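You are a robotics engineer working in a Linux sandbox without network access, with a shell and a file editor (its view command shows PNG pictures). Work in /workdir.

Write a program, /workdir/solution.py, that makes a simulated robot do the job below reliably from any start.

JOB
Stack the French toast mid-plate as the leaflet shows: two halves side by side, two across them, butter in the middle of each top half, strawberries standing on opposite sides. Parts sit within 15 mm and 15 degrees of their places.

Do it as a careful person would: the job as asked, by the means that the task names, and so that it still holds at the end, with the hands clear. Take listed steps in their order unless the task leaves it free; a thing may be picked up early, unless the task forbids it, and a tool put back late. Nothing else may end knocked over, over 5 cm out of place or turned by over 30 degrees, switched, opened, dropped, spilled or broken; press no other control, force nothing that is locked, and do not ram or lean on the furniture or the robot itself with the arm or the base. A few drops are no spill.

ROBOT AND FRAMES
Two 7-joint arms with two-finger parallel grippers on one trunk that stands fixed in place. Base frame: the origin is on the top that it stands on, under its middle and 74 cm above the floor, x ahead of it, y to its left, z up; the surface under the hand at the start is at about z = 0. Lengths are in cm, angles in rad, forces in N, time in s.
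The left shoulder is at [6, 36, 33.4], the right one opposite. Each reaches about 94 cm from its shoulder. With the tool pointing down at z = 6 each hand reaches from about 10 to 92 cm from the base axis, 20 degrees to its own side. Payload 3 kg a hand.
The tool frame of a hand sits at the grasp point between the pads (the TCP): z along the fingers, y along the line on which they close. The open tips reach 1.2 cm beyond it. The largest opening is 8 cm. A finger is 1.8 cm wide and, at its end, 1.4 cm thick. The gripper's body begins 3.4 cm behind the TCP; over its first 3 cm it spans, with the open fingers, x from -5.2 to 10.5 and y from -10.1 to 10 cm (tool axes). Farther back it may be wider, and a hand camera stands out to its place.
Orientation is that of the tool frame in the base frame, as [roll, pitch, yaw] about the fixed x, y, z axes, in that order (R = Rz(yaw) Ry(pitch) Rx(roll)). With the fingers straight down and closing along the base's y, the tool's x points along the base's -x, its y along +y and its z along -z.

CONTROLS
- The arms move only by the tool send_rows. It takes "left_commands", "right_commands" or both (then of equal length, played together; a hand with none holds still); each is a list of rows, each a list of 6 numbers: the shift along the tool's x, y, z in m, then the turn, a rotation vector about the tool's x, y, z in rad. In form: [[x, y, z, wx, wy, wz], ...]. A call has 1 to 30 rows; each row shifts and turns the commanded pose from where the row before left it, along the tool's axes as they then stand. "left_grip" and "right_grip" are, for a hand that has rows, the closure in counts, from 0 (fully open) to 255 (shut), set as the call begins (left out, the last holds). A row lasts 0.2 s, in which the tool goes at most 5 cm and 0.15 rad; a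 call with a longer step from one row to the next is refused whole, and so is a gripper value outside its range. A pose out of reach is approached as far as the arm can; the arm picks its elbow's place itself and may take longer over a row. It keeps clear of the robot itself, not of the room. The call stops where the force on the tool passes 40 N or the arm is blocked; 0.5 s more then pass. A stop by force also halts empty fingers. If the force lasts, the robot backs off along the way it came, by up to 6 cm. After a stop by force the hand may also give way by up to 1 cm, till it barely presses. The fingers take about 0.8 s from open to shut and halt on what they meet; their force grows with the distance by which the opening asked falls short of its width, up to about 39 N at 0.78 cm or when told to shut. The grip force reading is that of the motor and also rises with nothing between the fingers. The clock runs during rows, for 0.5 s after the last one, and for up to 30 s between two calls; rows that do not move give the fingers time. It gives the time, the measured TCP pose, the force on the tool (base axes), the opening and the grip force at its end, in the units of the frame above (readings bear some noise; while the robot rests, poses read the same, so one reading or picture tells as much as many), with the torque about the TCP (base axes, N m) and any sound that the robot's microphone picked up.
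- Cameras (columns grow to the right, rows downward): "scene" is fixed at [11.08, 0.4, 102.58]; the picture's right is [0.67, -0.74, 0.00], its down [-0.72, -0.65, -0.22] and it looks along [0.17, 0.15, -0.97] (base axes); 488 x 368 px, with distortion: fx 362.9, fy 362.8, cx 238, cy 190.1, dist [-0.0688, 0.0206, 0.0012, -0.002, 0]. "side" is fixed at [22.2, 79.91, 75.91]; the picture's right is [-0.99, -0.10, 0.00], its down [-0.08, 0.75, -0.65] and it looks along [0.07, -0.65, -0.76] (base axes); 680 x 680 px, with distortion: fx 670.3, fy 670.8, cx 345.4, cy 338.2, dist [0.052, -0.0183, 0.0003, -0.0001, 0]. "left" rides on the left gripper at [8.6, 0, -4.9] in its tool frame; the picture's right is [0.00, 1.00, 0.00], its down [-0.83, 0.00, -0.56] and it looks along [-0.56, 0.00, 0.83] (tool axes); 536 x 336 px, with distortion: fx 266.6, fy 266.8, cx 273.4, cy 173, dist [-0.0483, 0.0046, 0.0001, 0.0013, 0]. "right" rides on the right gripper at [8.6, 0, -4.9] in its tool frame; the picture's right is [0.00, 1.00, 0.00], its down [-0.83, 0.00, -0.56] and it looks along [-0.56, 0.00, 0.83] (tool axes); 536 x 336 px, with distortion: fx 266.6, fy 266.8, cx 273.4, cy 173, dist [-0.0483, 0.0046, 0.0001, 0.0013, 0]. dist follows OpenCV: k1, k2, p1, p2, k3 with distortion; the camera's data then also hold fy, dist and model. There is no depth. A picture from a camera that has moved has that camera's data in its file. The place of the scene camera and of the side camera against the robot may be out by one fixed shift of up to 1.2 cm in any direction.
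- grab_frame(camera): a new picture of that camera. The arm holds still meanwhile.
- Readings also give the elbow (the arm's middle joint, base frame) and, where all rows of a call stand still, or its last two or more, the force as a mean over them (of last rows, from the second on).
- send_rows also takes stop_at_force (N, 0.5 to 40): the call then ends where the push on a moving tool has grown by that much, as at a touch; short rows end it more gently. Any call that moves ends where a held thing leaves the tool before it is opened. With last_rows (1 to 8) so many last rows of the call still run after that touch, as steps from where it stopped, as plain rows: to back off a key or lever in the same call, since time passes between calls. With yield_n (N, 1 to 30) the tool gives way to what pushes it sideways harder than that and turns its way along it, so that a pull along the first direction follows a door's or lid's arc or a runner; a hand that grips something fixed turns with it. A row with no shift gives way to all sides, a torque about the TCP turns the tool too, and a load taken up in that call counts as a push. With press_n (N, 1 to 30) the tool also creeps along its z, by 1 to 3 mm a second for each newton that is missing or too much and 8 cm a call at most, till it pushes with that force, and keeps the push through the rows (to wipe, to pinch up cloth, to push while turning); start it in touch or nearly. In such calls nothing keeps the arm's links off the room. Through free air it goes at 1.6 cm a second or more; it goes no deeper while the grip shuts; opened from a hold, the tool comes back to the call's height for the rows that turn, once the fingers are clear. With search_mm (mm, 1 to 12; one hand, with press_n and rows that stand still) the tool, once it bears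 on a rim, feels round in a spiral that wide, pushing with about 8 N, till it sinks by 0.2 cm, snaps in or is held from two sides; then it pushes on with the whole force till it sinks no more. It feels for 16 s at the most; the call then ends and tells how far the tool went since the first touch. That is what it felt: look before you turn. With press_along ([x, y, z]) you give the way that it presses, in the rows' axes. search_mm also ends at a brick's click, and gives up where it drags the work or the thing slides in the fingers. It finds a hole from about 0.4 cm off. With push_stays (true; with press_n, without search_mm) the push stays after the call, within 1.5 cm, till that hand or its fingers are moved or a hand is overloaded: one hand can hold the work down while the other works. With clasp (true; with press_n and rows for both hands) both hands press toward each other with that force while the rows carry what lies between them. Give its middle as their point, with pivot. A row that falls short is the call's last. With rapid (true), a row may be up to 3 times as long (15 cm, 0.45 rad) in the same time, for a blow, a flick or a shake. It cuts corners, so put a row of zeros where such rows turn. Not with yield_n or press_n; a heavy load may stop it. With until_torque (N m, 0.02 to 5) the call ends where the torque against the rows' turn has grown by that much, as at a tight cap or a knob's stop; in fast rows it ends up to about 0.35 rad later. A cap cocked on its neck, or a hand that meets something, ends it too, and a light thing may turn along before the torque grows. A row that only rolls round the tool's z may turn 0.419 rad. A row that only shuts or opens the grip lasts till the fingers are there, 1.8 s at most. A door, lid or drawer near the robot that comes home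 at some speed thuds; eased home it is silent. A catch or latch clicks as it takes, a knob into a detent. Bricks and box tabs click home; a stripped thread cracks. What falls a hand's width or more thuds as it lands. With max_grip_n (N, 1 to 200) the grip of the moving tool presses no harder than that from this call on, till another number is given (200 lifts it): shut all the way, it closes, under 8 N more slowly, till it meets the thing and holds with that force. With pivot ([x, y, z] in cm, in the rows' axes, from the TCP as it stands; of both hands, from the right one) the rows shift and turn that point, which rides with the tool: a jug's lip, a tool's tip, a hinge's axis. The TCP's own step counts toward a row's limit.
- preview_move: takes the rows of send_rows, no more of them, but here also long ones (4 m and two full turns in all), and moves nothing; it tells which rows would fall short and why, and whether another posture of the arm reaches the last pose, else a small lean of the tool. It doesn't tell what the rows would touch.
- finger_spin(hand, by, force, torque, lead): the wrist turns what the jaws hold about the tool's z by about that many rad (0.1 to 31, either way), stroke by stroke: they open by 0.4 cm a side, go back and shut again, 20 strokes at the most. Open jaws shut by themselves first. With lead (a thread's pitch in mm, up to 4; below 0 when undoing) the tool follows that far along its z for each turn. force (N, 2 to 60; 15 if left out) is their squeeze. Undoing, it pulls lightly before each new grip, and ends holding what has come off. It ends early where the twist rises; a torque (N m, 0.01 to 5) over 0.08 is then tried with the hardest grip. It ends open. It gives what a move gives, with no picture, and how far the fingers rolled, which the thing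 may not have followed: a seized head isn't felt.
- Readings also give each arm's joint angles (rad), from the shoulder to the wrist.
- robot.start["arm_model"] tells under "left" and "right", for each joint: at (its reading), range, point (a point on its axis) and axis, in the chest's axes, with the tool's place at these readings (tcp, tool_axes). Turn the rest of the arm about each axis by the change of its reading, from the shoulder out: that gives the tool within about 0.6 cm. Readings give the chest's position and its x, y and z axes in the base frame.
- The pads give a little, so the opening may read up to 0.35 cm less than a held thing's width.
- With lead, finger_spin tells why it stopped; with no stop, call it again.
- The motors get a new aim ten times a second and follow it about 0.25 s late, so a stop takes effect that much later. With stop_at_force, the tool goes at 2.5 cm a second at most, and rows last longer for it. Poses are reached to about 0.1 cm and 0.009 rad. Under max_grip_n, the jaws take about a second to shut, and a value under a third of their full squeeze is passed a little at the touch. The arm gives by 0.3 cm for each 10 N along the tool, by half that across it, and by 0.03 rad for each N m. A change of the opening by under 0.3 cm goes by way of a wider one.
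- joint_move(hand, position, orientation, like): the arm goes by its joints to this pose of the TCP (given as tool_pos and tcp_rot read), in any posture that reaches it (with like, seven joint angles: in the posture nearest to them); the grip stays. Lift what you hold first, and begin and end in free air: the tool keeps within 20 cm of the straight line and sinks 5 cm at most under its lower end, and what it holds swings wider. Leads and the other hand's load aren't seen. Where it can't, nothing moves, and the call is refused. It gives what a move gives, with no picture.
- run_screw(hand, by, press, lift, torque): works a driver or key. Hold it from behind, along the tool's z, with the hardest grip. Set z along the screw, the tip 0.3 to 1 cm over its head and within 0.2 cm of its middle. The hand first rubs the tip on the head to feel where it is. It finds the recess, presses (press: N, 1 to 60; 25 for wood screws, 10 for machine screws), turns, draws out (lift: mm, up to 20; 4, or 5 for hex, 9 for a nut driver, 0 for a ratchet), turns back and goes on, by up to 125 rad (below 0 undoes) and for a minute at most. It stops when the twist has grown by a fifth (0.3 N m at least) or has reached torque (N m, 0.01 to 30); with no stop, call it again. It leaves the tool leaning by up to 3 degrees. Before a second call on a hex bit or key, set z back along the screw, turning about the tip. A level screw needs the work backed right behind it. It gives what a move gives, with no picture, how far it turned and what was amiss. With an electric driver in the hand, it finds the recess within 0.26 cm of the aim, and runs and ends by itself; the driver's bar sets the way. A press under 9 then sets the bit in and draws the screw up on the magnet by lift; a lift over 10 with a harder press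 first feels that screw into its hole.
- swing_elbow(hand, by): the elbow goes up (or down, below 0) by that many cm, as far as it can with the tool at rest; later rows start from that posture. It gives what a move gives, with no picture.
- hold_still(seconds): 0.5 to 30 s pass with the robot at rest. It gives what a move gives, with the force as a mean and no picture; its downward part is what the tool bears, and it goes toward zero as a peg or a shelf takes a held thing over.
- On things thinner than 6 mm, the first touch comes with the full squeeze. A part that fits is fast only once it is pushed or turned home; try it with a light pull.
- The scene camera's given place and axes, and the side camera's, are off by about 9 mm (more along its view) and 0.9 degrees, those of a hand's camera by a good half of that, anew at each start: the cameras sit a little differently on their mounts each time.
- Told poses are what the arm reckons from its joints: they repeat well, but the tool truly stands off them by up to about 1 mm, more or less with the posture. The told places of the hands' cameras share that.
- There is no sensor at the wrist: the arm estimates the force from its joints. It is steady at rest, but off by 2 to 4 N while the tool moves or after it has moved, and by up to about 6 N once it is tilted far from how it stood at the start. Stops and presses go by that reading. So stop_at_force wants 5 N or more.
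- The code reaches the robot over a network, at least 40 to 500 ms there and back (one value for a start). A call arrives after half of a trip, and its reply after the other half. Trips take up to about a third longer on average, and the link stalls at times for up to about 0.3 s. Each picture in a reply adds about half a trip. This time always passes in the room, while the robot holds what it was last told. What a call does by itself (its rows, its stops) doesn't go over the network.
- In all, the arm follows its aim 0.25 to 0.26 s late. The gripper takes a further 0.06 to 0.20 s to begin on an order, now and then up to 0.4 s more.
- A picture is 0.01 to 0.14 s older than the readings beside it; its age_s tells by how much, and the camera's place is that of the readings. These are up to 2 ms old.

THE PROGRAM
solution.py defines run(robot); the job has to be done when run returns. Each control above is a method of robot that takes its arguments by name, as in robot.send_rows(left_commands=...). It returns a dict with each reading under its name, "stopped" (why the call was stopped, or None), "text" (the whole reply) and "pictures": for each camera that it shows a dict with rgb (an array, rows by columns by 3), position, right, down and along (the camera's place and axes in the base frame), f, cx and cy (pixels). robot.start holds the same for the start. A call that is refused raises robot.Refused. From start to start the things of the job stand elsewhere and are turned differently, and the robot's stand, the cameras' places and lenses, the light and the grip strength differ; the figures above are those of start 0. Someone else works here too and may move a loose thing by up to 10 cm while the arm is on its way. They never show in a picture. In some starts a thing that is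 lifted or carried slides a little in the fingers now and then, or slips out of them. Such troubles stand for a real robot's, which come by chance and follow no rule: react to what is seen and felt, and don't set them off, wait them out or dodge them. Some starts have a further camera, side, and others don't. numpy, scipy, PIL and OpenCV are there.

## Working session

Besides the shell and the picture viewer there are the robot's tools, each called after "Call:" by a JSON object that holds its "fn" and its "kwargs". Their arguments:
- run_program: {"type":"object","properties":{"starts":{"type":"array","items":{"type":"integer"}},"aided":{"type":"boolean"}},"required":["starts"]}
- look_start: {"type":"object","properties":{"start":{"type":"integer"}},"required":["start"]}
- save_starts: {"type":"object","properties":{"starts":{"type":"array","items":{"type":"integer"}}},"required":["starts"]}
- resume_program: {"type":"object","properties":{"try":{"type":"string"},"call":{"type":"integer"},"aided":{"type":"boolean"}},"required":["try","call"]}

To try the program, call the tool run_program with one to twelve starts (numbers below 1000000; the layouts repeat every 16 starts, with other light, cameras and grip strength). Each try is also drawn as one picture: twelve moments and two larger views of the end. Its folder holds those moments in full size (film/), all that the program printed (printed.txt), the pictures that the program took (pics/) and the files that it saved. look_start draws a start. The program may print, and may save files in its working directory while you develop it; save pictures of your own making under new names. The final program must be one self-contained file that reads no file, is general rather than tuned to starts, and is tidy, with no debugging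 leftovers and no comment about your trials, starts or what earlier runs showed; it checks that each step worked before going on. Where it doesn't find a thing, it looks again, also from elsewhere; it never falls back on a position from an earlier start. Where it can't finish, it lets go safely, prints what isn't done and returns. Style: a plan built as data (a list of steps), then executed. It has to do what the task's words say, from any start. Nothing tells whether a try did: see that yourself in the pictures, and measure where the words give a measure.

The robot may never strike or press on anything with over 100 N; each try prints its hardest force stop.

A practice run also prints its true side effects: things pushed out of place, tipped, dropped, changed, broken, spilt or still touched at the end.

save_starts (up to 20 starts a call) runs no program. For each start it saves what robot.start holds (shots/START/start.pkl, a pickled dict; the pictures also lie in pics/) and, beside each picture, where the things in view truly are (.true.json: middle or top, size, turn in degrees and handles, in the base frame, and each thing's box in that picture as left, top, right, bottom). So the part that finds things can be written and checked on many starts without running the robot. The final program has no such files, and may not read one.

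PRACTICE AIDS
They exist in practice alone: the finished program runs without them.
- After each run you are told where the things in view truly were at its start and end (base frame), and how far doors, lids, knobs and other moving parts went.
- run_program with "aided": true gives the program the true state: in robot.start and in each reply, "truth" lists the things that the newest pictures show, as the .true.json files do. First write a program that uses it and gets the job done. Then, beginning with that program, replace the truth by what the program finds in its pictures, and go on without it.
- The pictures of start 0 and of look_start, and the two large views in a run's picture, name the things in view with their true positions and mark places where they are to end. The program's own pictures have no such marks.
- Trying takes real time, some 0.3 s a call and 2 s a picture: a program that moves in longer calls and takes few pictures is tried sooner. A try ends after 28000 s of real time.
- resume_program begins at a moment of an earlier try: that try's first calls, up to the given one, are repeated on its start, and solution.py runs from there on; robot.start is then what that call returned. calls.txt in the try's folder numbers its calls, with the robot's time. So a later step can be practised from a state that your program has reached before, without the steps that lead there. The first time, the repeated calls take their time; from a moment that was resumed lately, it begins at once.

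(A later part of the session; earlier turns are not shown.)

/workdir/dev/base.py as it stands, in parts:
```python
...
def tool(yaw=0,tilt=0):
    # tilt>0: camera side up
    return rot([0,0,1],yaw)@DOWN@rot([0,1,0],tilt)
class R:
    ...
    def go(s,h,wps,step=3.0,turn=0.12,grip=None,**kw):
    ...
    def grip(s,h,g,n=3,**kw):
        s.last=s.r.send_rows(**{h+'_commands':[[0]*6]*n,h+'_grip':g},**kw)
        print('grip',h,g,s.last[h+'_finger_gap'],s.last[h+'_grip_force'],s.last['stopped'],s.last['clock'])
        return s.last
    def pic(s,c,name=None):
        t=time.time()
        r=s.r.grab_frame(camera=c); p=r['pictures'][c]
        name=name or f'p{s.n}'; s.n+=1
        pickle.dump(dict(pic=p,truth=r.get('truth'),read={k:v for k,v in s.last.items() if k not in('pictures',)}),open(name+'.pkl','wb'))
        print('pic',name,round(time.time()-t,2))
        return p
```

```bash
cd /workdir; ls runs/003_start0 runs/003_start0/pics; cut -c1-900 runs/003_start0/printed.txt | head -48; cat runs/003_start0/calls.txt | cut -c1-200 | head
```

```text
runs/003_start0:
berry1.pkl
berry2.pkl
calls.txt
film
film.png
hand1.pkl
hand1s.pkl
hand2.pkl
leaf_all.pkl
leaf_mid.pkl
leaf_top.pkl
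leaf_top2.pkl
pics
printed.txt
solution.py

runs/003_start0/pics:
000_left.json
000_left.png
000_right.json
000_right.png
000_scene.json
000_scene.png
000_side.json
000_side.png
008_left.json
008_left.png
009_left.json
009_left.png
011_left.json
011_left.png
013_left.json
013_left.png
016_left.json
016_left.png
021_left.json
021_left.png
022_side.json
022_side.png
024_left.json
024_left.png
028_right.json
028_right.png
031_right.json
031_right.png
/workdir/runs/003_start0 True
['Refused', 'start']
go right [ 39.91 -25.    29.95] err [-0.09  0.   -0.05] 0.17 None [] F [-1.9, 0.0, 2.2] q [0.445, -0.569, -0.129, 2.707, -0.08, 0.998, 0.377] 1.78 3.9
clock: 3.9
left_tool_pos: [41.4, 45.06, 28.91]
left_tcp_rot: [-3.14, -0.002, -3.14]
left_force: [-0.7, -0.9, 0.2]
left_ft_torque: [0.06, -0.04, 0.04]
left_finger_gap: 8.0
left_grip_force: 0.1
left_joint angles: [-0.253, -0.515, 0.002, 2.698, 0.002, 0.96, -0.251]
left_elbow: [-2.09, 33.9, 64.99]
right_tool_pos: [39.91, -25.0, 29.95]
right_tcp_rot: [3.14, 0.002, -3.14]
right_force: [-1.9, 0.0, 2.2]
right_ft_torque: [-0.1, -0.14, -0.02]
right_finger_gap: 8.0
right_grip_force: 0.1
right_joint angles: [0.445, -0.569, -0.129, 2.707, -0.08, 0.998, 0.377]
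right_elbow: [-2.71, -41.31, 64.4]
right joints allow a turn about the tool's z of: [2.443, -4.887]
chest position: [0.0, -0.0, 33.4]
chest axes: [[1.0, -0.0001, 0.0], [0.0001, 1.0, 0.0], [0.0, 0.0, 1.0]]
dict_keys(['stopped', 'text', 'clock', 'left_tool_pos', 'left_tcp_rot', 'left_force', 'left_ft_torque', 'left_finger_gap', 'left_grip_force', 'left_joint angles', 'left_elbow', 'right_tool_pos', 'right_tcp_rot', 'right_force', 'right_ft_torque', 'right_finger_gap', 'right_grip_force', 'right_joint angles', 'right_elbow', "right joints allow a turn about the tool's z of", 'chest position', 'chest axes', 'truth', 'pictures'])
{'stopped': None, 'text': 'right hand would fall short: row 1, 2 (row 1: joint 2, 4 at its end (1 is at the shoulder); short by 11.8 cm and 0.0 rad; no clear posture reaches the last pose from here)', 'right hand would fall short': 'row 1, 2 (row 1: joint 2, 4 at its end (1 is at the shoulder); short by 11.8 cm and 0.0 rad; no clear posture reaches the last pose from here)', 'truth': [{'name': 'breakfast plate', 'centre': [29.1, 12.6, 1.1], 'size': [25.6, 25.6, 2.1], 'yaw': -81.0, 'tilt': 0, 'foot_top_z': [0.0, 2.1]}, {'name': 'french toast half', 'centre': [36.5, 50.7, 1.6], 'size': [9.9, 4.9, 2.2], 'yaw': -133.0, 'tilt': 0, 'foot_top_z': [0.5, 2.7]}, {'name': 'french toast half', 'centre': [34.3, 37.1, 1.6], 'size': [9.9, 4.9, 2.2], 'yaw': -134.0, 'tilt': 0, 'foot_top_z': [0.5, 2.7]}, {'name': 'butter piece', 'centre': [29.8, -25.3, 0.8], 'size': [2.6, 2.6, 1.6], 'yaw': -111.0, 'tilt':
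{'stopped': None, 'text': "right hand would fall short: row 2 (row 2: the arm would meet the robot's body; short by 1.7 cm and 0.0 rad; no clear posture reaches the last pose from here; it does with the tool turned by [-0.192, 0.192, 0.0] rad about the base axes)", 'right hand would fall short': "row 2 (row 2: the arm would meet the robot's body; short by 1.7 cm and 0.0 rad; no clear posture reaches the last pose from here; it does with the tool turned by [-0.192, 0.192, 0.0] rad about the base axes)", 'truth': [{'name': 'breakfast plate', 'centre': [29.1, 12.6, 1.1], 'size': [25.6, 25.6, 2.1], 'yaw': -81.0, 'tilt': 0, 'foot_top_z': [0.0, 2.1]}, {'name': 'french toast half', 'centre': [36.5, 50.7, 1.6], 'size': [9.9, 4.9, 2.2], 'yaw': -133.0, 'tilt': 0, 'foot_top_z': [0.5, 2.7]}, {'name': 'french toast half', 'centre': [34.3, 37.1, 1.6], 'size': [9.9, 4.9, 2.2], 'yaw': -134.0, 'tilt': 0,
{'stopped': None, 'text': "right hand would fall short: row 2 (row 2: the arm would meet the robot's body; short by 3.1 cm and 0.0 rad; no clear posture reaches the last pose from here; it does with the tool turned by [-0.192, 0.192, 0.0] rad about the base axes)", 'right hand would fall short': "row 2 (row 2: the arm would meet the robot's body; short by 3.1 cm and 0.0 rad; no clear posture reaches the last pose from here; it does with the tool turned by [-0.192, 0.192, 0.0] rad about the base axes)", 'truth': [{'name': 'breakfast plate', 'centre': [29.1, 12.6, 1.1], 'size': [25.6, 25.6, 2.1], 'yaw': -81.0, 'tilt': 0, 'foot_top_z': [0.0, 2.1]}, {'name': 'french toast half', 'centre': [36.5, 50.7, 1.6], 'size': [9.9, 4.9, 2.2], 'yaw': -133.0, 'tilt': 0, 'foot_top_z': [0.5, 2.7]}, {'name': 'french toast half', 'centre': [34.3, 37.1, 1.6], 'size': [9.9, 4.9, 2.2], 'yaw': -134.0, 'tilt': 0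,
{'stopped': None, 'text': "right hand would fall short: row 1, 2 (row 1: the arm would meet the robot's body; short by 1.1 cm and 0.052 rad; no clear posture reaches the last pose from here; it does with the tool turned by [0.0, 0.262, 0.0] rad about the base axes)", 'right hand would fall short': "row 1, 2 (row 1: the arm would meet the robot's body; short by 1.1 cm and 0.052 rad; no clear posture reaches the last pose from here; it does with the tool turned by [0.0, 0.262, 0.0] rad about the base axes)", 'truth': [{'name': 'breakfast plate', 'centre': [29.1, 12.6, 1.1], 'size': [25.6, 25.6, 2.1], 'yaw': -81.0, 'tilt': 0, 'foot_top_z': [0.0, 2.1]}, {'name': 'french toast half', 'centre': [36.5, 50.7, 1.6], 'size': [9.9, 4.9, 2.2], 'yaw': -133.0, 'tilt': 0, 'foot_top_z': [0.5, 2.7]}, {'name': 'french toast half', 'centre': [34.3, 37.1, 1.6], 'size': [9.9, 4.9, 2.2], 'yaw': -134.0, 'tilt'
go left [41.99 22.03 22.01] err [-0.01  0.03  0.01] 0.42 None [] F [0.4, 0.5, 2.7] q [0.0, -0.429, 0.461, 2.887, 0.171, 0.414, 0.298] 1.14 7.3
pic leaf_all 0.72
{'stopped': None, 'text': 'taken', 'taken': '', 'truth': [{'name': 'breakfast plate', 'centre': [29.1, 12.6, 1.1], 'size': [25.6, 25.6, 2.1], 'yaw': -81.0, 'tilt': 0, 'foot_top_z': [0.0, 2.1]}, {'name': 'french toast half', 'centre': [36.5, 50.7, 1.6], 'size': [9.9, 4.9, 2.2], 'yaw': -133.0, 'tilt': 0, 'foot_top_z': [0.5, 2.7]}, {'name': 'french toast half', 'centre': [34.3, 37.1, 1.6], 'size': [9.9, 4.9, 2.2], 'yaw': -134.0, 'tilt': 0, 'foot_top_z': [0.5, 2.7]}, {'name': 'butter piece', 'centre': [29.8, -25.3, 0.8], 'size': [2.6, 2.6, 1.6], 'yaw': -111.0, 'tilt': 0, 'foot_top_z': [0.0, 1.6]}, {'name': 'hulled strawberry', 'centre': [27.5, -7.9, 3.0], 'size': [3.2, 3.2, 3.6], 'yaw': 53.0, 'tilt': 0, 'foot_top_z': [1.2, 4.8]}, {'name':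 'french toast half', 'centre': [28.6, 42.8, 1.6], 'size': [9.9, 4.9, 2.2], 'yaw': -136.0, 'tilt': 0, 'foot_top_z': [0.5, 2.7]}, {'name': 'french toast half
go left [48.01  8.92 13.99] err [ 0.01 -0.08 -0.01] 0.33 None [] F [-1.8, -1.2, 2.6] q [-0.25, 0.229, 0.763, 2.484, -0.841, 0.368, 1.251] 0.97 9.9
pic leaf_top 0.49
go left [49.97  9.56 10.98] err [-0.03  0.06 -0.02] 0.21 None [] F [0.1, -0.1, -0.4] q [-0.173, 0.349, 0.639, 2.409, -1.018, 0.367, 1.363] 0.63 11.4
pic leaf_top2 0.46
go left [50.01 22.99 11.06] err [ 0.01 -0.01  0.06] 0.32 None [] F [-0.9, -3.5, -0.6] q [-0.401, 0.213, 0.55, 2.601, -0.995, 0.169, 1.094] 0.9 13.7
pic leaf_mid 0.65
go left [35.   22.98 25.  ] err [ 0.   -0.02  0.  ] 0.11 None [] F [0.8, -0.6, -0.1] q [-0.138, -0.737, 0.611, 2.869, 0.487, 0.967, 0.049] 1.07 16.3
go right [34.96 -7.97 20.08] err [-0.04  0.03  0.08] 0.24 None [] F [-1.5, -1.2, 2.9] q [0.621, -0.213, 0.155, 2.691, 0.049, 0.663, 0.733] 1.0 18.5
go left [35.05 15.07 20.03] err [0.05 0.07 0.03] 0.23 None [] F [0.4, -1.2, 1.8] q [0.635, -0.382, -0.202, 2.925, 1.286, 0.651, -2.236] 1.6 22.2
pic hand1 1.49
pic hand1s 1.15
go right [35.01 -7.99 19.9 ] err [ 0.01  0.01 -0.1 ] 0.21 None [] F [0.2, -0.8, 0.8] q [0.782, -0.206, -0.016, 2.691, -0.002, 0.658, -0.803] 1.65 26.5
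pic hand2 0.61
go left [34.93 25.05 24.96] err [-0.07  0.05 -0.04] 0.25 None [] F [-2.0, -1.9, 1.5] q [-0.237, -0.794, 0.656, 2.885, 0.539, 1.007, -0.049] 1.86 30.6
go right [28.98 -7.93  9.01] err [-0.02  0.07  0.01] 0.34 None [] F [-2.1, -1.2, 1.7] q [0.698, 0.04, 0.182, 2.838, -0.009, 0.262, 0.892] 1.8 34.1
pic berry1 0.53
go right [ 23.94 -19.59   6.79] err [1.94 4.41 0.79] 0.28 None [] F [-1.9, -0.9, 1.8] q [-0.38, -0.73, 1.695, 3.032, 1.564, 0.721, -0.208] 1.79 38.3
1 3.9 s send_rows
2 4.1 s preview_move
3 4.3 s preview_move
4 4.5 s preview_move
5 4.8 s preview_move
6 7.3 s send_rows
7 7.5 s grab_frame
8 7.9 s grab_frame
9 9.9 s send_rows
10 10.2 s grab_frame
```

```bash
cd /workdir; cat > dev/mont.py <<'EOF'
import sys,cv2,pickle,numpy as np
def load(f):
    if f.endswith('.pkl'): return pickle.load(open(f,'rb'))['pic']['rgb'][:,:,::-1]
    return cv2.imread(f)
def mont(ims,cols,scale=1,out='t.png',flip=False):
    ims=[cv2.resize(np.ascontiguousarray(i[::-1,::-1] if flip else i),None,fx=scale,fy=scale,interpolation=cv2.INTER_CUBIC if scale>1 else cv2.INTER_AREA) for i in ims]
    h=max(i.shape[0] for i in ims); w=max(i.shape[1] for i in ims)
    rows=-(-len(ims)//cols); M=np.zeros((rows*h,cols*w,3),np.uint8)
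    for k,i in enumerate(ims): M[k//cols*h:k//cols*h+i.shape[0],k%cols*w:k%cols*w+i.shape[1]]=i
    cv2.imwrite(out,M)
if __name__=='__main__':
    cols=int(sys.argv[1]); sc=float(sys.argv[2])
    mont([load(f) for f in sys.argv[3:]],cols,abs(sc),flip=sc<0)
EOF
cd runs/003_start0; python3 ../../dev/mont.py 2 -1.6 leaf_all.pkl leaf_top2.pkl leaf_mid.pkl hand1.pkl hand2.pkl berry1.pkl; mv t.png ../..
```

```text
(no output)
```

View /workdir/t.png

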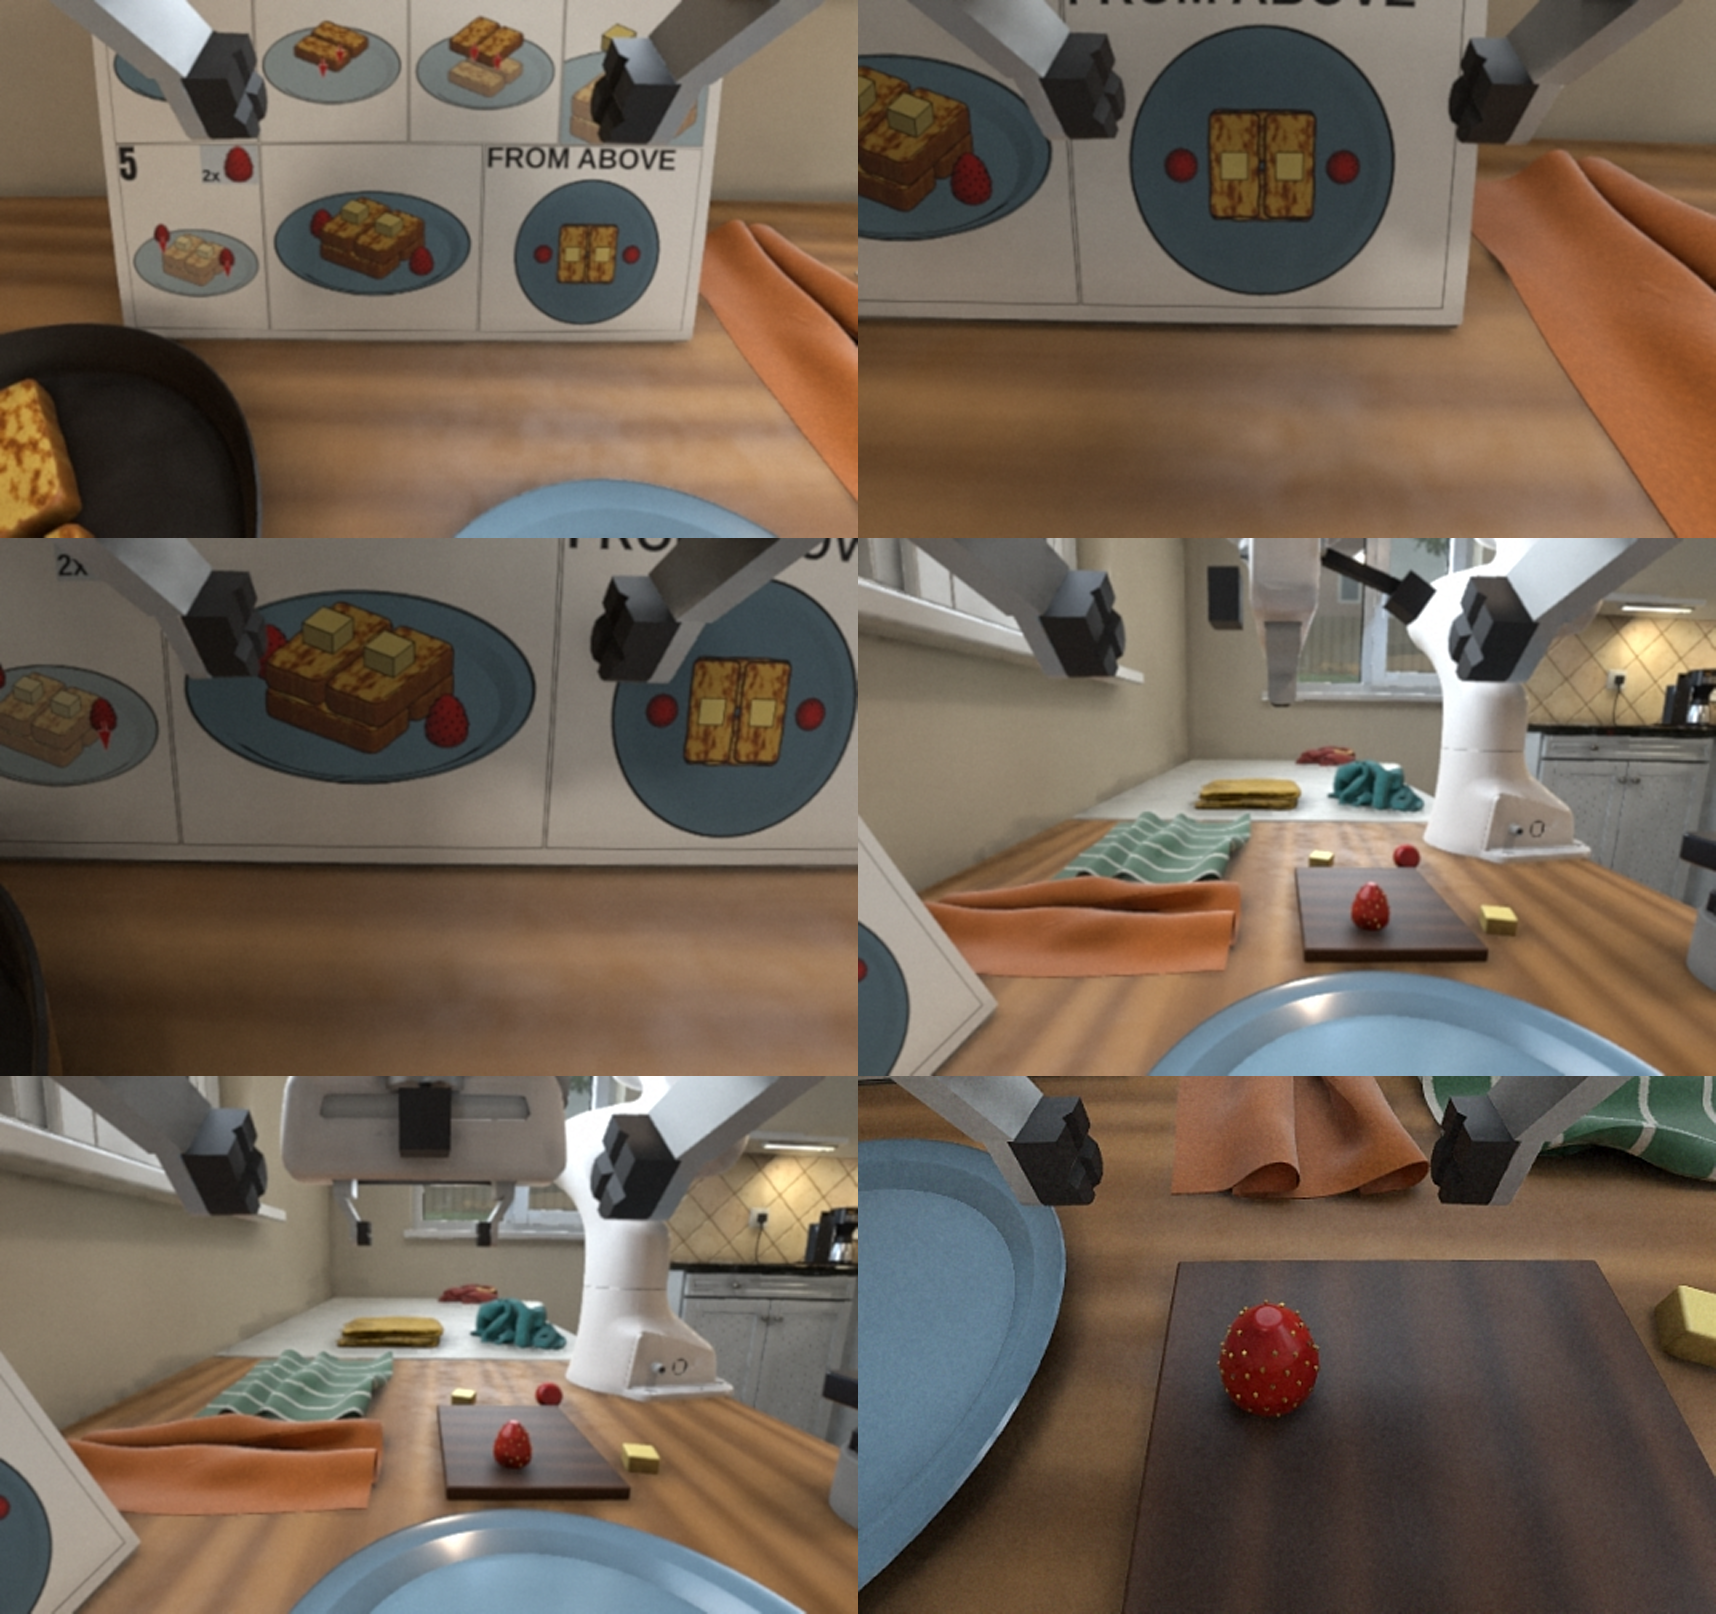

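```bash
cd /workdir; cat > dev/geo.py <<'EOF'
import numpy as np,cv2,pickle
def K(p): return np.array([[p['f'],0,p['cx']],[0,p['fy'],p['cy']],[0,0,1.]])
def proj(p,X):
    X=np.asarray(X,float).reshape(-1,3); Rm=np.array([p['right'],p['down'],p['along']])
    c=(X-p['position'])@Rm.T
    return cv2.projectPoints(c,np.zeros(3),np.zeros(3),K(p),np.array(p['dist'],float))[0][:,0]
def ortho(p,o,u,v,nu,nv,res):
    a,b=np.meshgrid(np.arange(nu)*res,np.arange(nv)*res)
    X=np.array(o)+a[...,None]*np.array(u)+b[...,None]*np.array(v)
    m=proj(p,X).reshape(nv,nu,2).astype(np.float32)
    return cv2.remap(np.ascontiguousarray(p['rgb'][:,:,::-1]),m[...,0],m[...,1],cv2.INTER_CUBIC)
EOF
python3 - <<'EOF'
import sys; sys.path.insert(0,'dev')
from geo import *
p=pickle.load(open('runs/003_start0/hand1.pkl','rb'))['pic']
a=ortho(p,[45,-7,34],[-1,0,0],[0,0,-1],720,540,1/30)
for i in range(25): cv2.line(a,(i*30,0),(i*30,540),(0,255,0) if i==10 else (90,90,90),1)
for i in range(18): cv2.line(a,(0,i*30),(720,i*30),(0,255,0) if i==14 else (90,90,90),1)
p=pickle.load(open('runs/003_start0/hand2.pkl','rb'))['pic']
b=ortho(p,[47,-6.5,34],[-1,0,0],[0,0,-1],720,540,1/30)
for i in range(25): cv2.line(b,(i*30,0),(i*30,540),(0,255,0) if i==12 else (90,90,90),1)
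for i in range(18): cv2.line(b,(0,i*30),(720,i*30),(0,255,0) if i==14 else (90,90,90),1)
p=pickle.load(open('runs/003_start0/hand1s.pkl','rb'))['pic']
c=np.zeros((680,1440,3),np.uint8); c[:,:680]=p['rgb'][:,:,::-1]
p=pickle.load(open('runs/003_start0/leaf_top2.pkl','rb'))['pic']
c[:,700:1380]=cv2.resize(p['rgb'][::-1,::-1,::-1][10:190,160:340],(680,680),interpolation=cv2.INTER_CUBIC)
cv2.imwrite('t.png',np.vstack([np.hstack([a,b]),c]))
EOF
```

```text
(no output)
```

View /workdir/t.png

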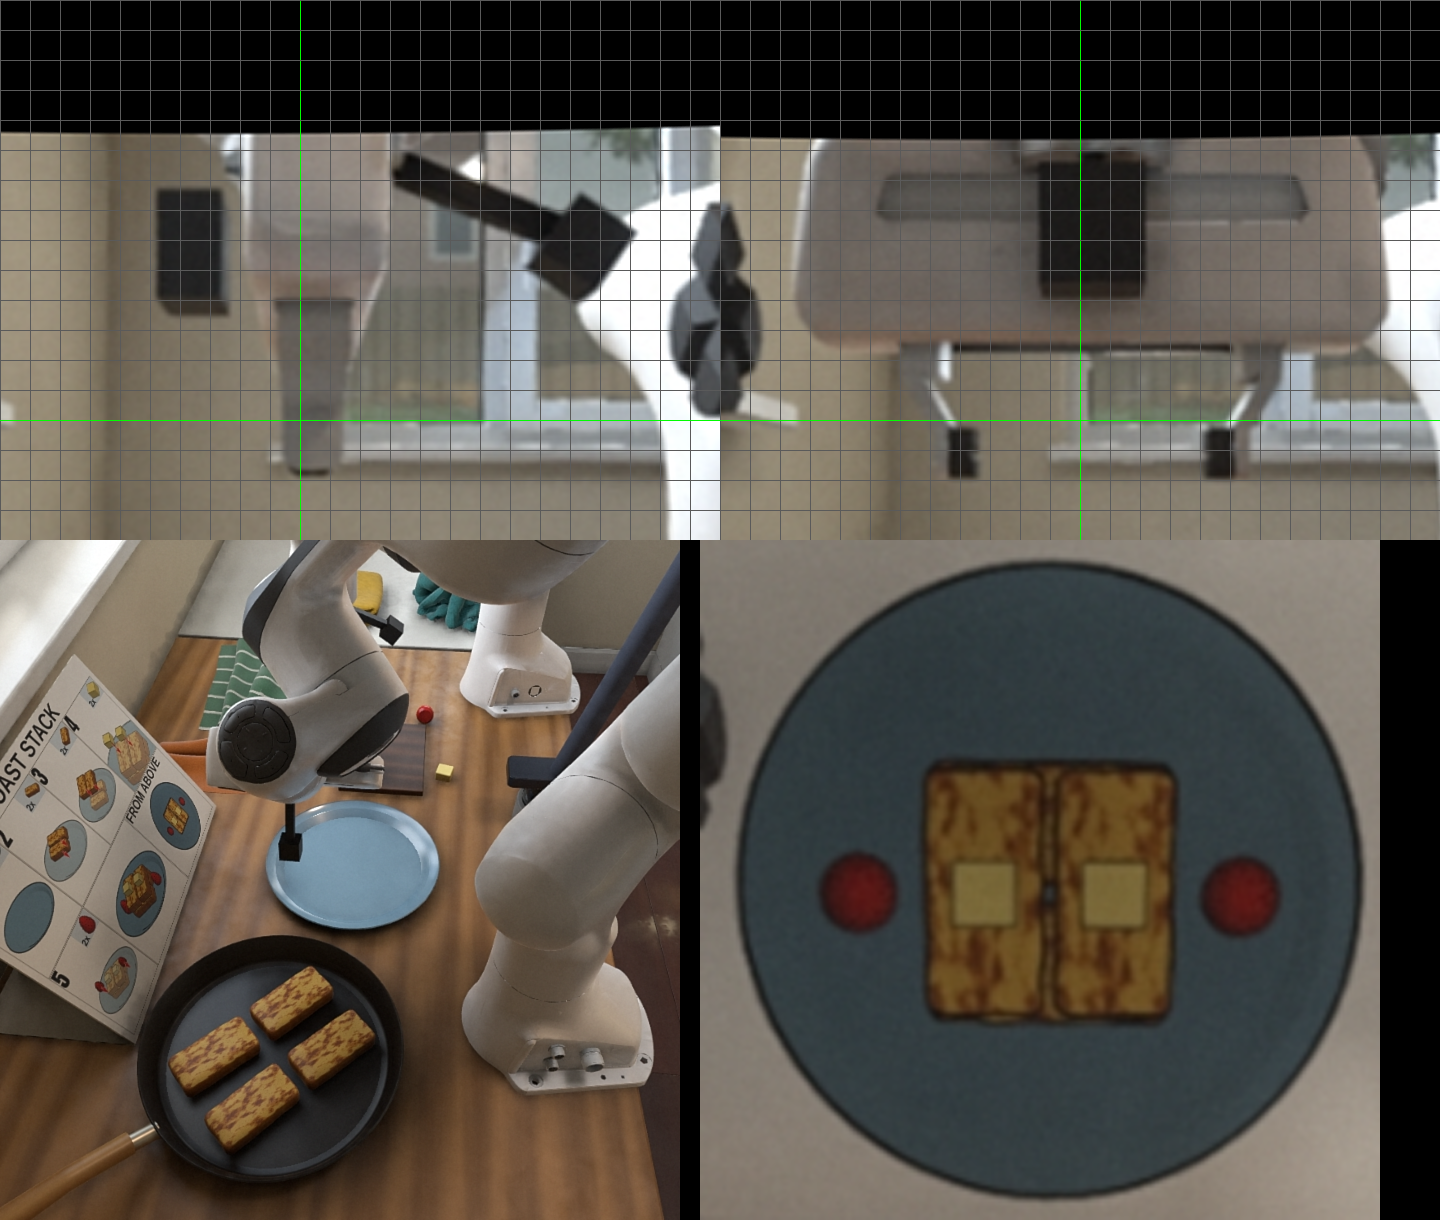

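```bash
cd /workdir; cat > solution.py <<'EOF'
import sys; sys.path.insert(0,'/workdir/dev')
from base import *
def cnt(w): return int(round(255*(1-w/8)))
def things(r,n): return [t for t in r['truth'] if n in t['name']]
def show(b,n):
    r=b.r.grab_frame(camera='scene')
    for t in things(r,n): print('   T',t['name'],t['centre'],t['yaw'],t['tilt'],t['foot_top_z'])
def run(robot):
    b=R(robot); T=robot.start
    pl=np.array(things(T,'plate')[0]['centre']); pl[2]=0
    b.go('right',[([45,3.5,35],tool()),([35,-45,30],tool())])
    L='left'
    b.go(L,[([35,40,35],tool(0,20))]); b.pic(L,'sv1')
    b.go(L,[([30,15,35],tool(0,20))]); b.pic(L,'sv2')
    for i,(y,t,z) in enumerate([(0,0,20),(-90,0,20),(-150,20,22),(60,30,20)]):
        if i==2: b.go(L,[(pl+[0,0,z],tool(-90,0))])
        if i==3: b.go(L,[(pl+[0,0,z],tool(-45,0))])
        Q=tool(y,t); cam=pl-30*(Q@[-.56,0,.83]); b.go(L,[(cam-Q@[8.6,0,-4.9]+Q@[3,0,0],Q)]); b.pic(L,f'cal{i}')
    ts=sorted(things(T,'toast'),key=lambda t:t['centre'][1])
    goals=[([3.4,0,0],-90),([-3.4,0,0],-90),([0,-3.4,2.2],0),([0,3.4,2.2],0)]
    for k,(t,(g,gy)) in enumerate(zip(ts,goals)):
        c=np.array(t['centre']); Q=tool(t['yaw']+180)
        b.go(L,[([c[0],c[1],18],Q)],grip=cnt(6.6)); b.pic(L,f't{k}_high')
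        b.go(L,[([c[0],c[1],10],Q)]); b.pic(L,f't{k}_hover'); show(b,'toast')
        b.go(L,[([c[0],c[1],2.2],Q)],step=1.5); b.pic(L,f't{k}_down')
        b.grip(L,255,1,max_grip_n=[3,2,4,3][k]); b.grip(L,255,2); b.pic(L,f't{k}_grip')
        b.go(L,[([c[0],c[1],10],Q)],step=1.5); b.pic(L,f't{k}_lift'); print(b.last['left_finger_gap'],b.last['left_grip_force'])
        d=pl+g; Q2=tool(gy)
        b.go(L,[(d+[0,0,10-g[2]],tool((gy+45)/2)),(d+[0,0,10-g[2]],Q2)]); b.pic(L,f't{k}_over'); print(b.last['left_finger_gap'],b.last['left_grip_force']); show(b,'toast')
        b.go(L,[(d+[0,0,3],Q2)],step=1.5); b.go(L,[(d+[0,0,2.3],Q2)],step=.2); b.pic(L,f't{k}_set')
        b.grip(L,cnt(5.4),4)
        b.go(L,[(d+[0,0,12],Q2)],step=1.5); b.pic(L,f't{k}_after'); show(b,'toast')
        b.go(L,[(pl+[0,0,16],Q2)],grip=0); b.pic(L,f't{k}_chk0')
        b.go(L,[(pl+[0,0,16],tool(-90-gy))]); b.pic(L,f't{k}_chk1')
        Q3=tool(-90-gy,34);b.go(L,[(pl+[0,0,25]-Q3@[8.6,0,-4.9],Q3)]); b.pic(L,f't{k}_chk2')
        b.go(L,[(pl+[0,0,25]-Q3@[8.6,4,-4.9],Q3)]); b.pic(L,f't{k}_chk3')
        if k in(1,3):
            u=np.array([1.,0,0]) if k==1 else np.array([0,1.,0]); Q=tool(0 if k==1 else -90); z=2.2+g[2]
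            for s in (1,-1):
                b.go(L,[(pl+u*s*7.6+[0,0,z+5],Q)],grip=cnt(5))
                b.go(L,[(pl+u*s*7.6+[0,0,z],Q)],step=1.5)
                b.go(L,[(pl+u*s*(2.7+2.45+.9)+[0,0,z],Q)],step=.25)
                b.go(L,[(pl+u*s*7.0+[0,0,z],Q),(pl+u*s*7.0+[0,0,z+5],Q)],step=1.5)
            show(b,'toast')
            b.go(L,[(pl+[0,0,16],tool(0))],grip=0); b.pic(L,f't{k}_n0')
            b.go(L,[(pl+[0,0,16],tool(-90))]); b.pic(L,f't{k}_n1')
    b.go(L,[([30,50,30],tool(0))])
    H='right'
    b.go(H,[([33,-25,32],tool(0,20))]); b.pic(H,'sv3')
    b.go(H,[([30,-5,32],tool(0,20))]); b.pic(H,'sv4')
    for k,t in enumerate(things(T,'butter')):
        c=np.array(t['centre']); y=(t['yaw']+45)%90-45+(90 if c[0]<20 else 0); Q=tool(y)
        b.go(H,[([c[0],c[1],15],Q)],grip=cnt(5))
        b.go(H,[([c[0],c[1],9],Q)]); b.pic(H,f'b{k}_hover')
        b.go(H,[([c[0],c[1],1.5],Q)],step=1.5)
        b.grip(H,255,1,max_grip_n=3); b.pic(H,f'b{k}_grip')
        b.go(H,[([c[0],c[1],11],Q)],step=1.5); b.pic(H,f'b{k}_lift'); print(b.last['right_finger_gap'],b.last['right_grip_force'])
        d=pl+[0,[2.7,-2.7][k],4.9]; Q2=tool(90)
        b.go(H,[(d+[0,0,6],Q2)]); b.pic(H,f'b{k}_over')
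        b.go(H,[(d+[0,0,2.3],Q2)],step=1.5); b.go(H,[(d+[0,0,1.6],Q2)],step=.2)
        b.grip(H,cnt(3.6),4)
        b.go(H,[(d+[0,0,10],Q2)],step=1.5); b.pic(H,f'b{k}_after'); show(b,'butter')
    for k,t in enumerate(things(T,'straw')):
        c=np.array(t['centre'])
        for j,(y,tl) in enumerate([(0,0),(90,0),(130,20)]):
            Q=tool(y+(0 if k==0 else 60),tl+(0 if k==0 else 20))
            b.go(H,[(c-Q@[0,0,9],Q)],grip=0); b.pic(H,f's{k}_{j}')
        b.go(H,[([30,-15,20],tool(90))])
EOF
```

```text
(no output)
```

Call:
{"fn": "run_program", "kwargs": {"starts": [0], "aided": true}}

```text
start 0: the program ran to its end; ended at 363 s after 220 calls; force stops 0; side effects: none; picture: runs/004_start0/film.png
truly, at the start (base frame, cm): breakfast plate middle [29.1, 12.6, 1.1], turned -81.0 degrees; french toast half middle [36.5, 50.7, 1.6], turned -133.0 degrees; french toast half middle [34.3, 37.1, 1.6], turned -134.0 degrees; butter piece middle [29.8, -25.3, 0.8], turned -111.0 degrees; hulled strawberry middle [27.5, -7.9, 3.0], turned 53.0 degrees; french toast half middle [28.6, 42.8, 1.6], turned -136.0 degrees; french toast half middle [42.2, 45.0, 1.6], turned -137.0 degrees; butter piece middle [15.8, -9.4, 0.8], turned -14.0 degrees; hulled strawberry middle [19.6, -25.2, 1.3], turned 117.0 degrees; large skillet middle [41.3, 49.9, 3.6], turned -135.0 degrees; serving leaflet middle [62.0, 23.0, 13.3], turned -90.0 degrees; orange napkin middle [52.0, -8.6, 0.7], its own corners [[38.8, -12.5, 0.1], [64.5, -13.5, 0.1], [65.1, -0.2, 0.1], [38.9, -2.7, 0.1]], 46% lying open
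truly, at the end (base frame, cm): breakfast plate middle [29.1, 12.6, 1.1], turned -81.0 degrees; french toast half middle [28.1, 15.3, 3.3], turned 180.0 degrees; french toast half middle [31.9, 12.6, 1.6], turned 90.0 degrees; butter piece middle [29.8, -25.3, 0.8], turned -111.0 degrees; hulled strawberry middle [27.0, -7.8, 3.0], turned 52.0 degrees; french toast half middle [28.6, 42.8, 1.6], turned -136.0 degrees; french toast half middle [27.8, 10.1, 3.2], turned 178.0 degrees; butter piece middle [15.8, -9.4, 0.8], turned -14.0 degrees; hulled strawberry middle [19.6, -25.2, 1.3], turned 117.0 degrees; garnish board middle [25.6, -12.9, 0.6], turned 0.0 degrees; large skillet middle [41.3, 49.9, 3.6], turned -135.0 degrees; orange napkin middle [52.0, -8.6, 0.7], its own corners [[38.8, -12.5, 0.1], [64.5, -13.5, 0.1], [65.1, -0.2, 0.1], [38.9, -2.7, 0.1]], 46% lying open; striped towel middle [50.9, -32.3, 0.5], its own corners [[43.3, -18.0, 0.1], [42.4, -46.3, 0.1], [62.6, -46.4, 0.1], [60.4, -17.9, 0.1]], 48% lying open
, 1.386, -1.023] 0.57 320.0
pic b1_hover 0.55
go right [15.9  -9.37  2.3 ] err [0.1  0.03 0.8 ] 1.6 None [] F [-5.9, -2.1, 26.4] q [0.026, -1.403, 1.97, 2.875, 1.901, 1.281, -1.038] 1.06 322.3
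grip right 255 3.55 2.4 None 328.1
pic b1_grip 0.58
go right [15.72 -9.38 10.23] err [-0.08  0.02 -0.77] 1.67 None [] F [-0.8, -0.3, 1.3] q [0.091, -1.405, 1.634, 2.941, 1.604, 1.426, -1.033] 1.28 330.4
pic b1_lift 0.55
1.6 0.0
go right [29.07 10.03 10.9 ] err [-0.03  0.13  0.  ] 0.42 None [] F [-1.3, -0.2, 1.8] q [0.3, 0.415, 0.763, 2.321, -0.527, 0.579, -0.101] 2.09 335.0
pic b1_over 0.75
go right [29.04  9.82  7.24] err [-0.06 -0.08  0.04] 0.25 None [] F [-0.2, -1.2, 2.3] q [0.377, 0.497, 0.661, 2.311, -0.635, 0.511, -0.026] 0.72 336.7
go right [29.16 10.02  6.53] err [0.06 0.12 0.03] 0.44 None [] F [-1.5, -0.5, 2.9] q [0.405, 0.517, 0.635, 2.295, -0.658, 0.51, 0.003] 1.01 338.4
grip right 140 3.59 0.0 None 340.4
go right [29.08  9.82 14.84] err [-0.02 -0.08 -0.06] 0.23 None [] F [-1.3, 0.2, 0.8] q [0.227, 0.305, 0.855, 2.339, -0.387, 0.635, -0.195] 1.18 342.3
pic b1_after 0.58
   T butter piece [29.8, -25.3, 0.8] -111.0 0 [0.0, 1.6]
   T butter piece [15.8, -9.4, 0.8] -14.0 0 [0.0, 1.6]
go right [27.49 -7.87 11.97] err [-0.01  0.03 -0.03] 0.35 None [] F [-1.9, -0.2, 0.3] q [0.194, -0.127, 0.789, 2.871, 0.258, 0.367, 0.738] 1.82 346.6
pic s0_0 0.58
go right [27.52 -7.83 12.04] err [0.02 0.07 0.04] 0.13 None [] F [-0.9, -1.0, 1.2] q [0.393, -0.112, 0.569, 2.869, 0.169, 0.368, -0.771] 1.82 350.5
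pic s0_1 0.62
go right [25.46 -5.56 11.44] err [-0.06 -0.02 -0.02] 0.46 None [] F [-1.5, -2.4, 1.4] q [0.368, -0.005, 0.712, 2.731, -0.572, 0.632, -0.686] 1.1 353.0
pic s0_2 0.56
go right [ 30.   -15.03  19.92] err [ 0.   -0.03 -0.08] 0.53 None [] F [-2.9, -2.1, 0.5] q [0.421, -0.511, 0.354, 2.939, 0.278, 0.709, -1.047] 1.1 355.5
go right [ 21.22 -22.68   9.77] err [ 0.08 -0.15  0.01] 0.25 None [] F [-0.7, -1.6, 1.9] q [-0.239, -0.827, 1.473, 3.032, 1.0, 1.026, -0.913] 1.05 357.6
pic s1_0 0.59
go right [ 20.3  -22.83   9.81] err [3.37 0.83 0.05] 69.18 None [] F [-2.0, -3.2, 2.7] q [-0.014, -1.723, 1.791, 3.033, 1.457, 1.773, -1.374] 0.89 359.5
pic s1_1 0.54
go right [ 20.3  -22.82   9.9 ] err [6.4  3.38 1.71] 109.44 None [] F [-2.7, -1.3, 2.5] q [-0.017, -1.721, 1.787, 3.028, 1.447, 1.773, -1.393] 0.58 360.8
pic s1_2 0.53
go right [ 29.92 -14.99  20.08] err [-0.08  0.01  0.08] 0.24 None [] F [-2.5, -1.3, 1.8] q [-0.449, -1.372, 1.281, 2.829, 1.234, 1.464, -1.721] 1.11 363.1
```

```bash
cd /workdir; grep -v '^pic\|T french' runs/004_start0/printed.txt | sed 's/None \[\] //; s/ q \[.*\]//' | awk '/^grip|^[0-9]/{print prev; print} /T butter/{print} {prev=$0}' | cut -c1-150; grep -n 'b0_hover' -B3 -A10 runs/004_start0/printed.txt; cd runs/004_start0;  python3 ../../dev/mont.py 4 -0.9 t0_hover.pkl t0_grip.pkl t0_lift.pkl t0_over.pkl t1_hover.pkl t1_grip.pkl t1_lift.pkl t1_over.pkl t2_over.pkl t3_over.pkl t3_chk2.pkl t3_n0.pkl b0_hover.pkl b0_grip.pkl b1_hover.pkl b1_grip.pkl sv1.pkl sv3.pkl s0_1.pkl s1_0.pkl; mv t.png ../..
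```

```text
go left [34.26 37.12  2.14] err [-0.04  0.02 -0.06] 0.32 F [-1.8, -0.8, 0.3] 0.93 36.5
grip left 255 4.77 3.2 None 39.5
grip left 255 4.77 3.2 None 39.5
grip left 255 4.77 2.7 None 40.6
go left [34.33 37.04 10.07] err [ 0.03 -0.06  0.07] 0.2 F [-0.9, -0.3, -1.5] 2.06 43.0
4.77 3.1
go left [32.63 12.62  9.9 ] err [ 0.13  0.02 -0.1 ] 0.45 F [-2.4, -0.9, -0.3] 4.62 48.1
4.77 3.2
go left [32.45 12.54  2.34] err [-0.05 -0.06  0.04] 0.36 F [-2.7, -0.2, 2.4] 1.37 52.1
grip left 83 5.38 0.1 None 54.2
go left [29.72 35.41 17.54] err [ 1.12 -7.39 15.34] 12.08 F [-1.4, -0.5, -1.5] 0.76 73.4
grip left 255 0.0 0.1 None 78.7
grip left 255 0.0 0.1 None 78.7
grip left 255 0.0 0.1 None 79.9
go left [29.74 35.42 17.5 ] err [ 1.14 -7.38  7.5 ] 12.04 F [-1.4, -0.9, -1.8] 0.51 81.2
0.0 0.0
go left [29.74 35.42 17.5 ] err [ 4.04 22.82  7.5 ] 124.98 F [-1.4, -0.6, -1.7] 0.53 82.5
0.0 0.0
go left [31.75 15.75  3.93] err [6.05 3.15 1.63] 16.45 F [-1.5, -1.0, 2.2] 2.29 115.6
grip left 83 5.36 0.0 None 118.0
go left [42.26 44.91  2.13] err [ 0.06 -0.09 -0.07] 0.36 F [0.8, -1.5, 0.1] 1.02 160.0
grip left 255 4.75 4.0 None 163.2
grip left 255 4.75 4.0 None 163.2
grip left 255 4.75 3.7 None 164.4
go left [42.13 44.93 10.02] err [-0.07 -0.07  0.02] 0.16 F [-1.8, -0.5, -0.7] 2.18 166.7
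4.75 5.0
go left [29.29  9.2  10.05] err [0.19 0.   0.05] 0.45 F [-1.9, 0.4, 1.0] 3.71 171.2
4.75 4.1
go left [29.1   9.16  4.67] err [ 0.   -0.04  0.17] 0.1 F [-1.2, -1.3, 8.6] 1.25 174.9
grip left 83 5.45 0.0 None 177.8
go left [36.61 50.62  2.13] err [ 0.11 -0.08 -0.07] 0.1 F [-3.8, 0.2, -0.3] 1.07 198.9
grip left 255 4.71 5.5 None 201.6
grip left 255 4.71 5.5 None 201.6
grip left 255 4.71 5.6 None 202.7
go left [36.42 50.71  9.98] err [-0.08  0.01 -0.02] 0.13 F [-0.9, -1.1, 0.0] 2.07 205.0
4.71 5.7
go left [29.26 15.99  9.98] err [ 0.16 -0.01 -0.02] 0.57 F [0.7, -0.4, 0.1] 3.69 209.3
4.71 5.1
go left [29.13 16.01  4.68] err [0.03 0.01 0.18] 0.4 F [-4.6, -0.1, 8.2] 1.37 213.1
grip left 83 5.42 0.1 None 216.0
go right [ 29.85 -25.27   2.31] err [0.05 0.03 0.81] 1.47 F [-6.8, -1.1, 26.3] 1.14 270.1
grip right 255 4.48 2.9 None 275.8
go right [ 29.79 -25.33  10.28] err [-0.01 -0.03 -0.72] 1.55 F [-1.4, -1.2, 1.5] 1.12 278.1
2.72 0.1
go right [ 29.47 -10.53  10.39] err [  0.37 -25.83   3.89] 71.01 F [-0.5, -1.1, 3.4] 1.67 312.6
grip right 140 3.57 0.0 None 314.6
   T butter piece [29.8, -25.3, 0.8] -111.0 0 [0.0, 1.6]
   T butter piece [15.8, -9.4, 0.8] -14.0 0 [0.0, 1.6]
go right [15.9  -9.37  2.3 ] err [0.1  0.03 0.8 ] 1.6 F [-5.9, -2.1, 26.4] 1.06 322.3
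grip right 255 3.55 2.4 None 328.1
go right [15.72 -9.38 10.23] err [-0.08  0.02 -0.77] 1.67 F [-0.8, -0.3, 1.3] 1.28 330.4
1.6 0.0
go right [29.16 10.02  6.53] err [0.06 0.12 0.03] 0.44 F [-1.5, -0.5, 2.9] 1.01 338.4
grip right 140 3.59 0.0 None 340.4
   T butter piece [29.8, -25.3, 0.8] -111.0 0 [0.0, 1.6]
   T butter piece [15.8, -9.4, 0.8] -14.0 0 [0.0, 1.6]
220-pic sv4 0.6
221-go right [ 29.89 -25.35  15.  ] err [ 0.09 -0.05  0.  ] 0.29 None [] F [-1.2, -0.4, -0.2] q [-0.529, -1.332, 1.389, 3.033, 1.367, 1.347, -0.054] 1.7 265.9
222-go right [ 29.73 -25.3    9.05] err [-0.07  0.    0.05] 0.15 None [] F [-2.2, -0.7, 2.7] q [-0.581, -1.499, 1.724, 3.018, 1.714, 1.482, -0.093] 0.86 267.7
223:pic b0_hover 0.57
224-go right [ 29.85 -25.27   2.31] err [0.05 0.03 0.81] 1.47 None [] F [-6.8, -1.1, 26.3] q [-0.644, -1.517, 2.021, 2.96, 2.03, 1.442, -0.117] 1.14 270.1
225-grip right 255 4.48 2.9 None 275.8
226-pic b0_grip 0.76
227-go right [ 29.79 -25.33  10.28] err [-0.01 -0.03 -0.72] 1.55 None [] F [-1.4, -1.2, 1.5] q [-0.576, -1.48, 1.665, 3.014, 1.627, 1.463, -0.073] 1.12 278.1
228-pic b0_lift 0.53
229-2.72 0.1
230-go right [ 29.53 -10.88  10.4 ] err [  0.43 -26.18  -0.5 ] 71.92 None [] F [1.2, -2.0, 2.4] q [-0.473, -1.686, 1.651, 2.758, 1.667, 1.648, -0.405] 1.46 281.0
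231-pic b0_over 0.56
232-go right [ 29.52 -10.9   10.39] err [  0.42 -26.2    3.19] 71.98 None [] F [1.0, -2.1, 2.9] q [-0.473, -1.686, 1.651, 2.758, 1.667, 1.648, -0.405] 0.86 282.3
233-go right [ 29.47 -10.52  10.39] err [  0.37 -25.82   3.89] 71.01 None [] F [0.2, -2.1, 2.5] q [-0.468, -1.721, 1.653, 2.751, 1.682, 1.676, -0.41] 3.15 289.0
```

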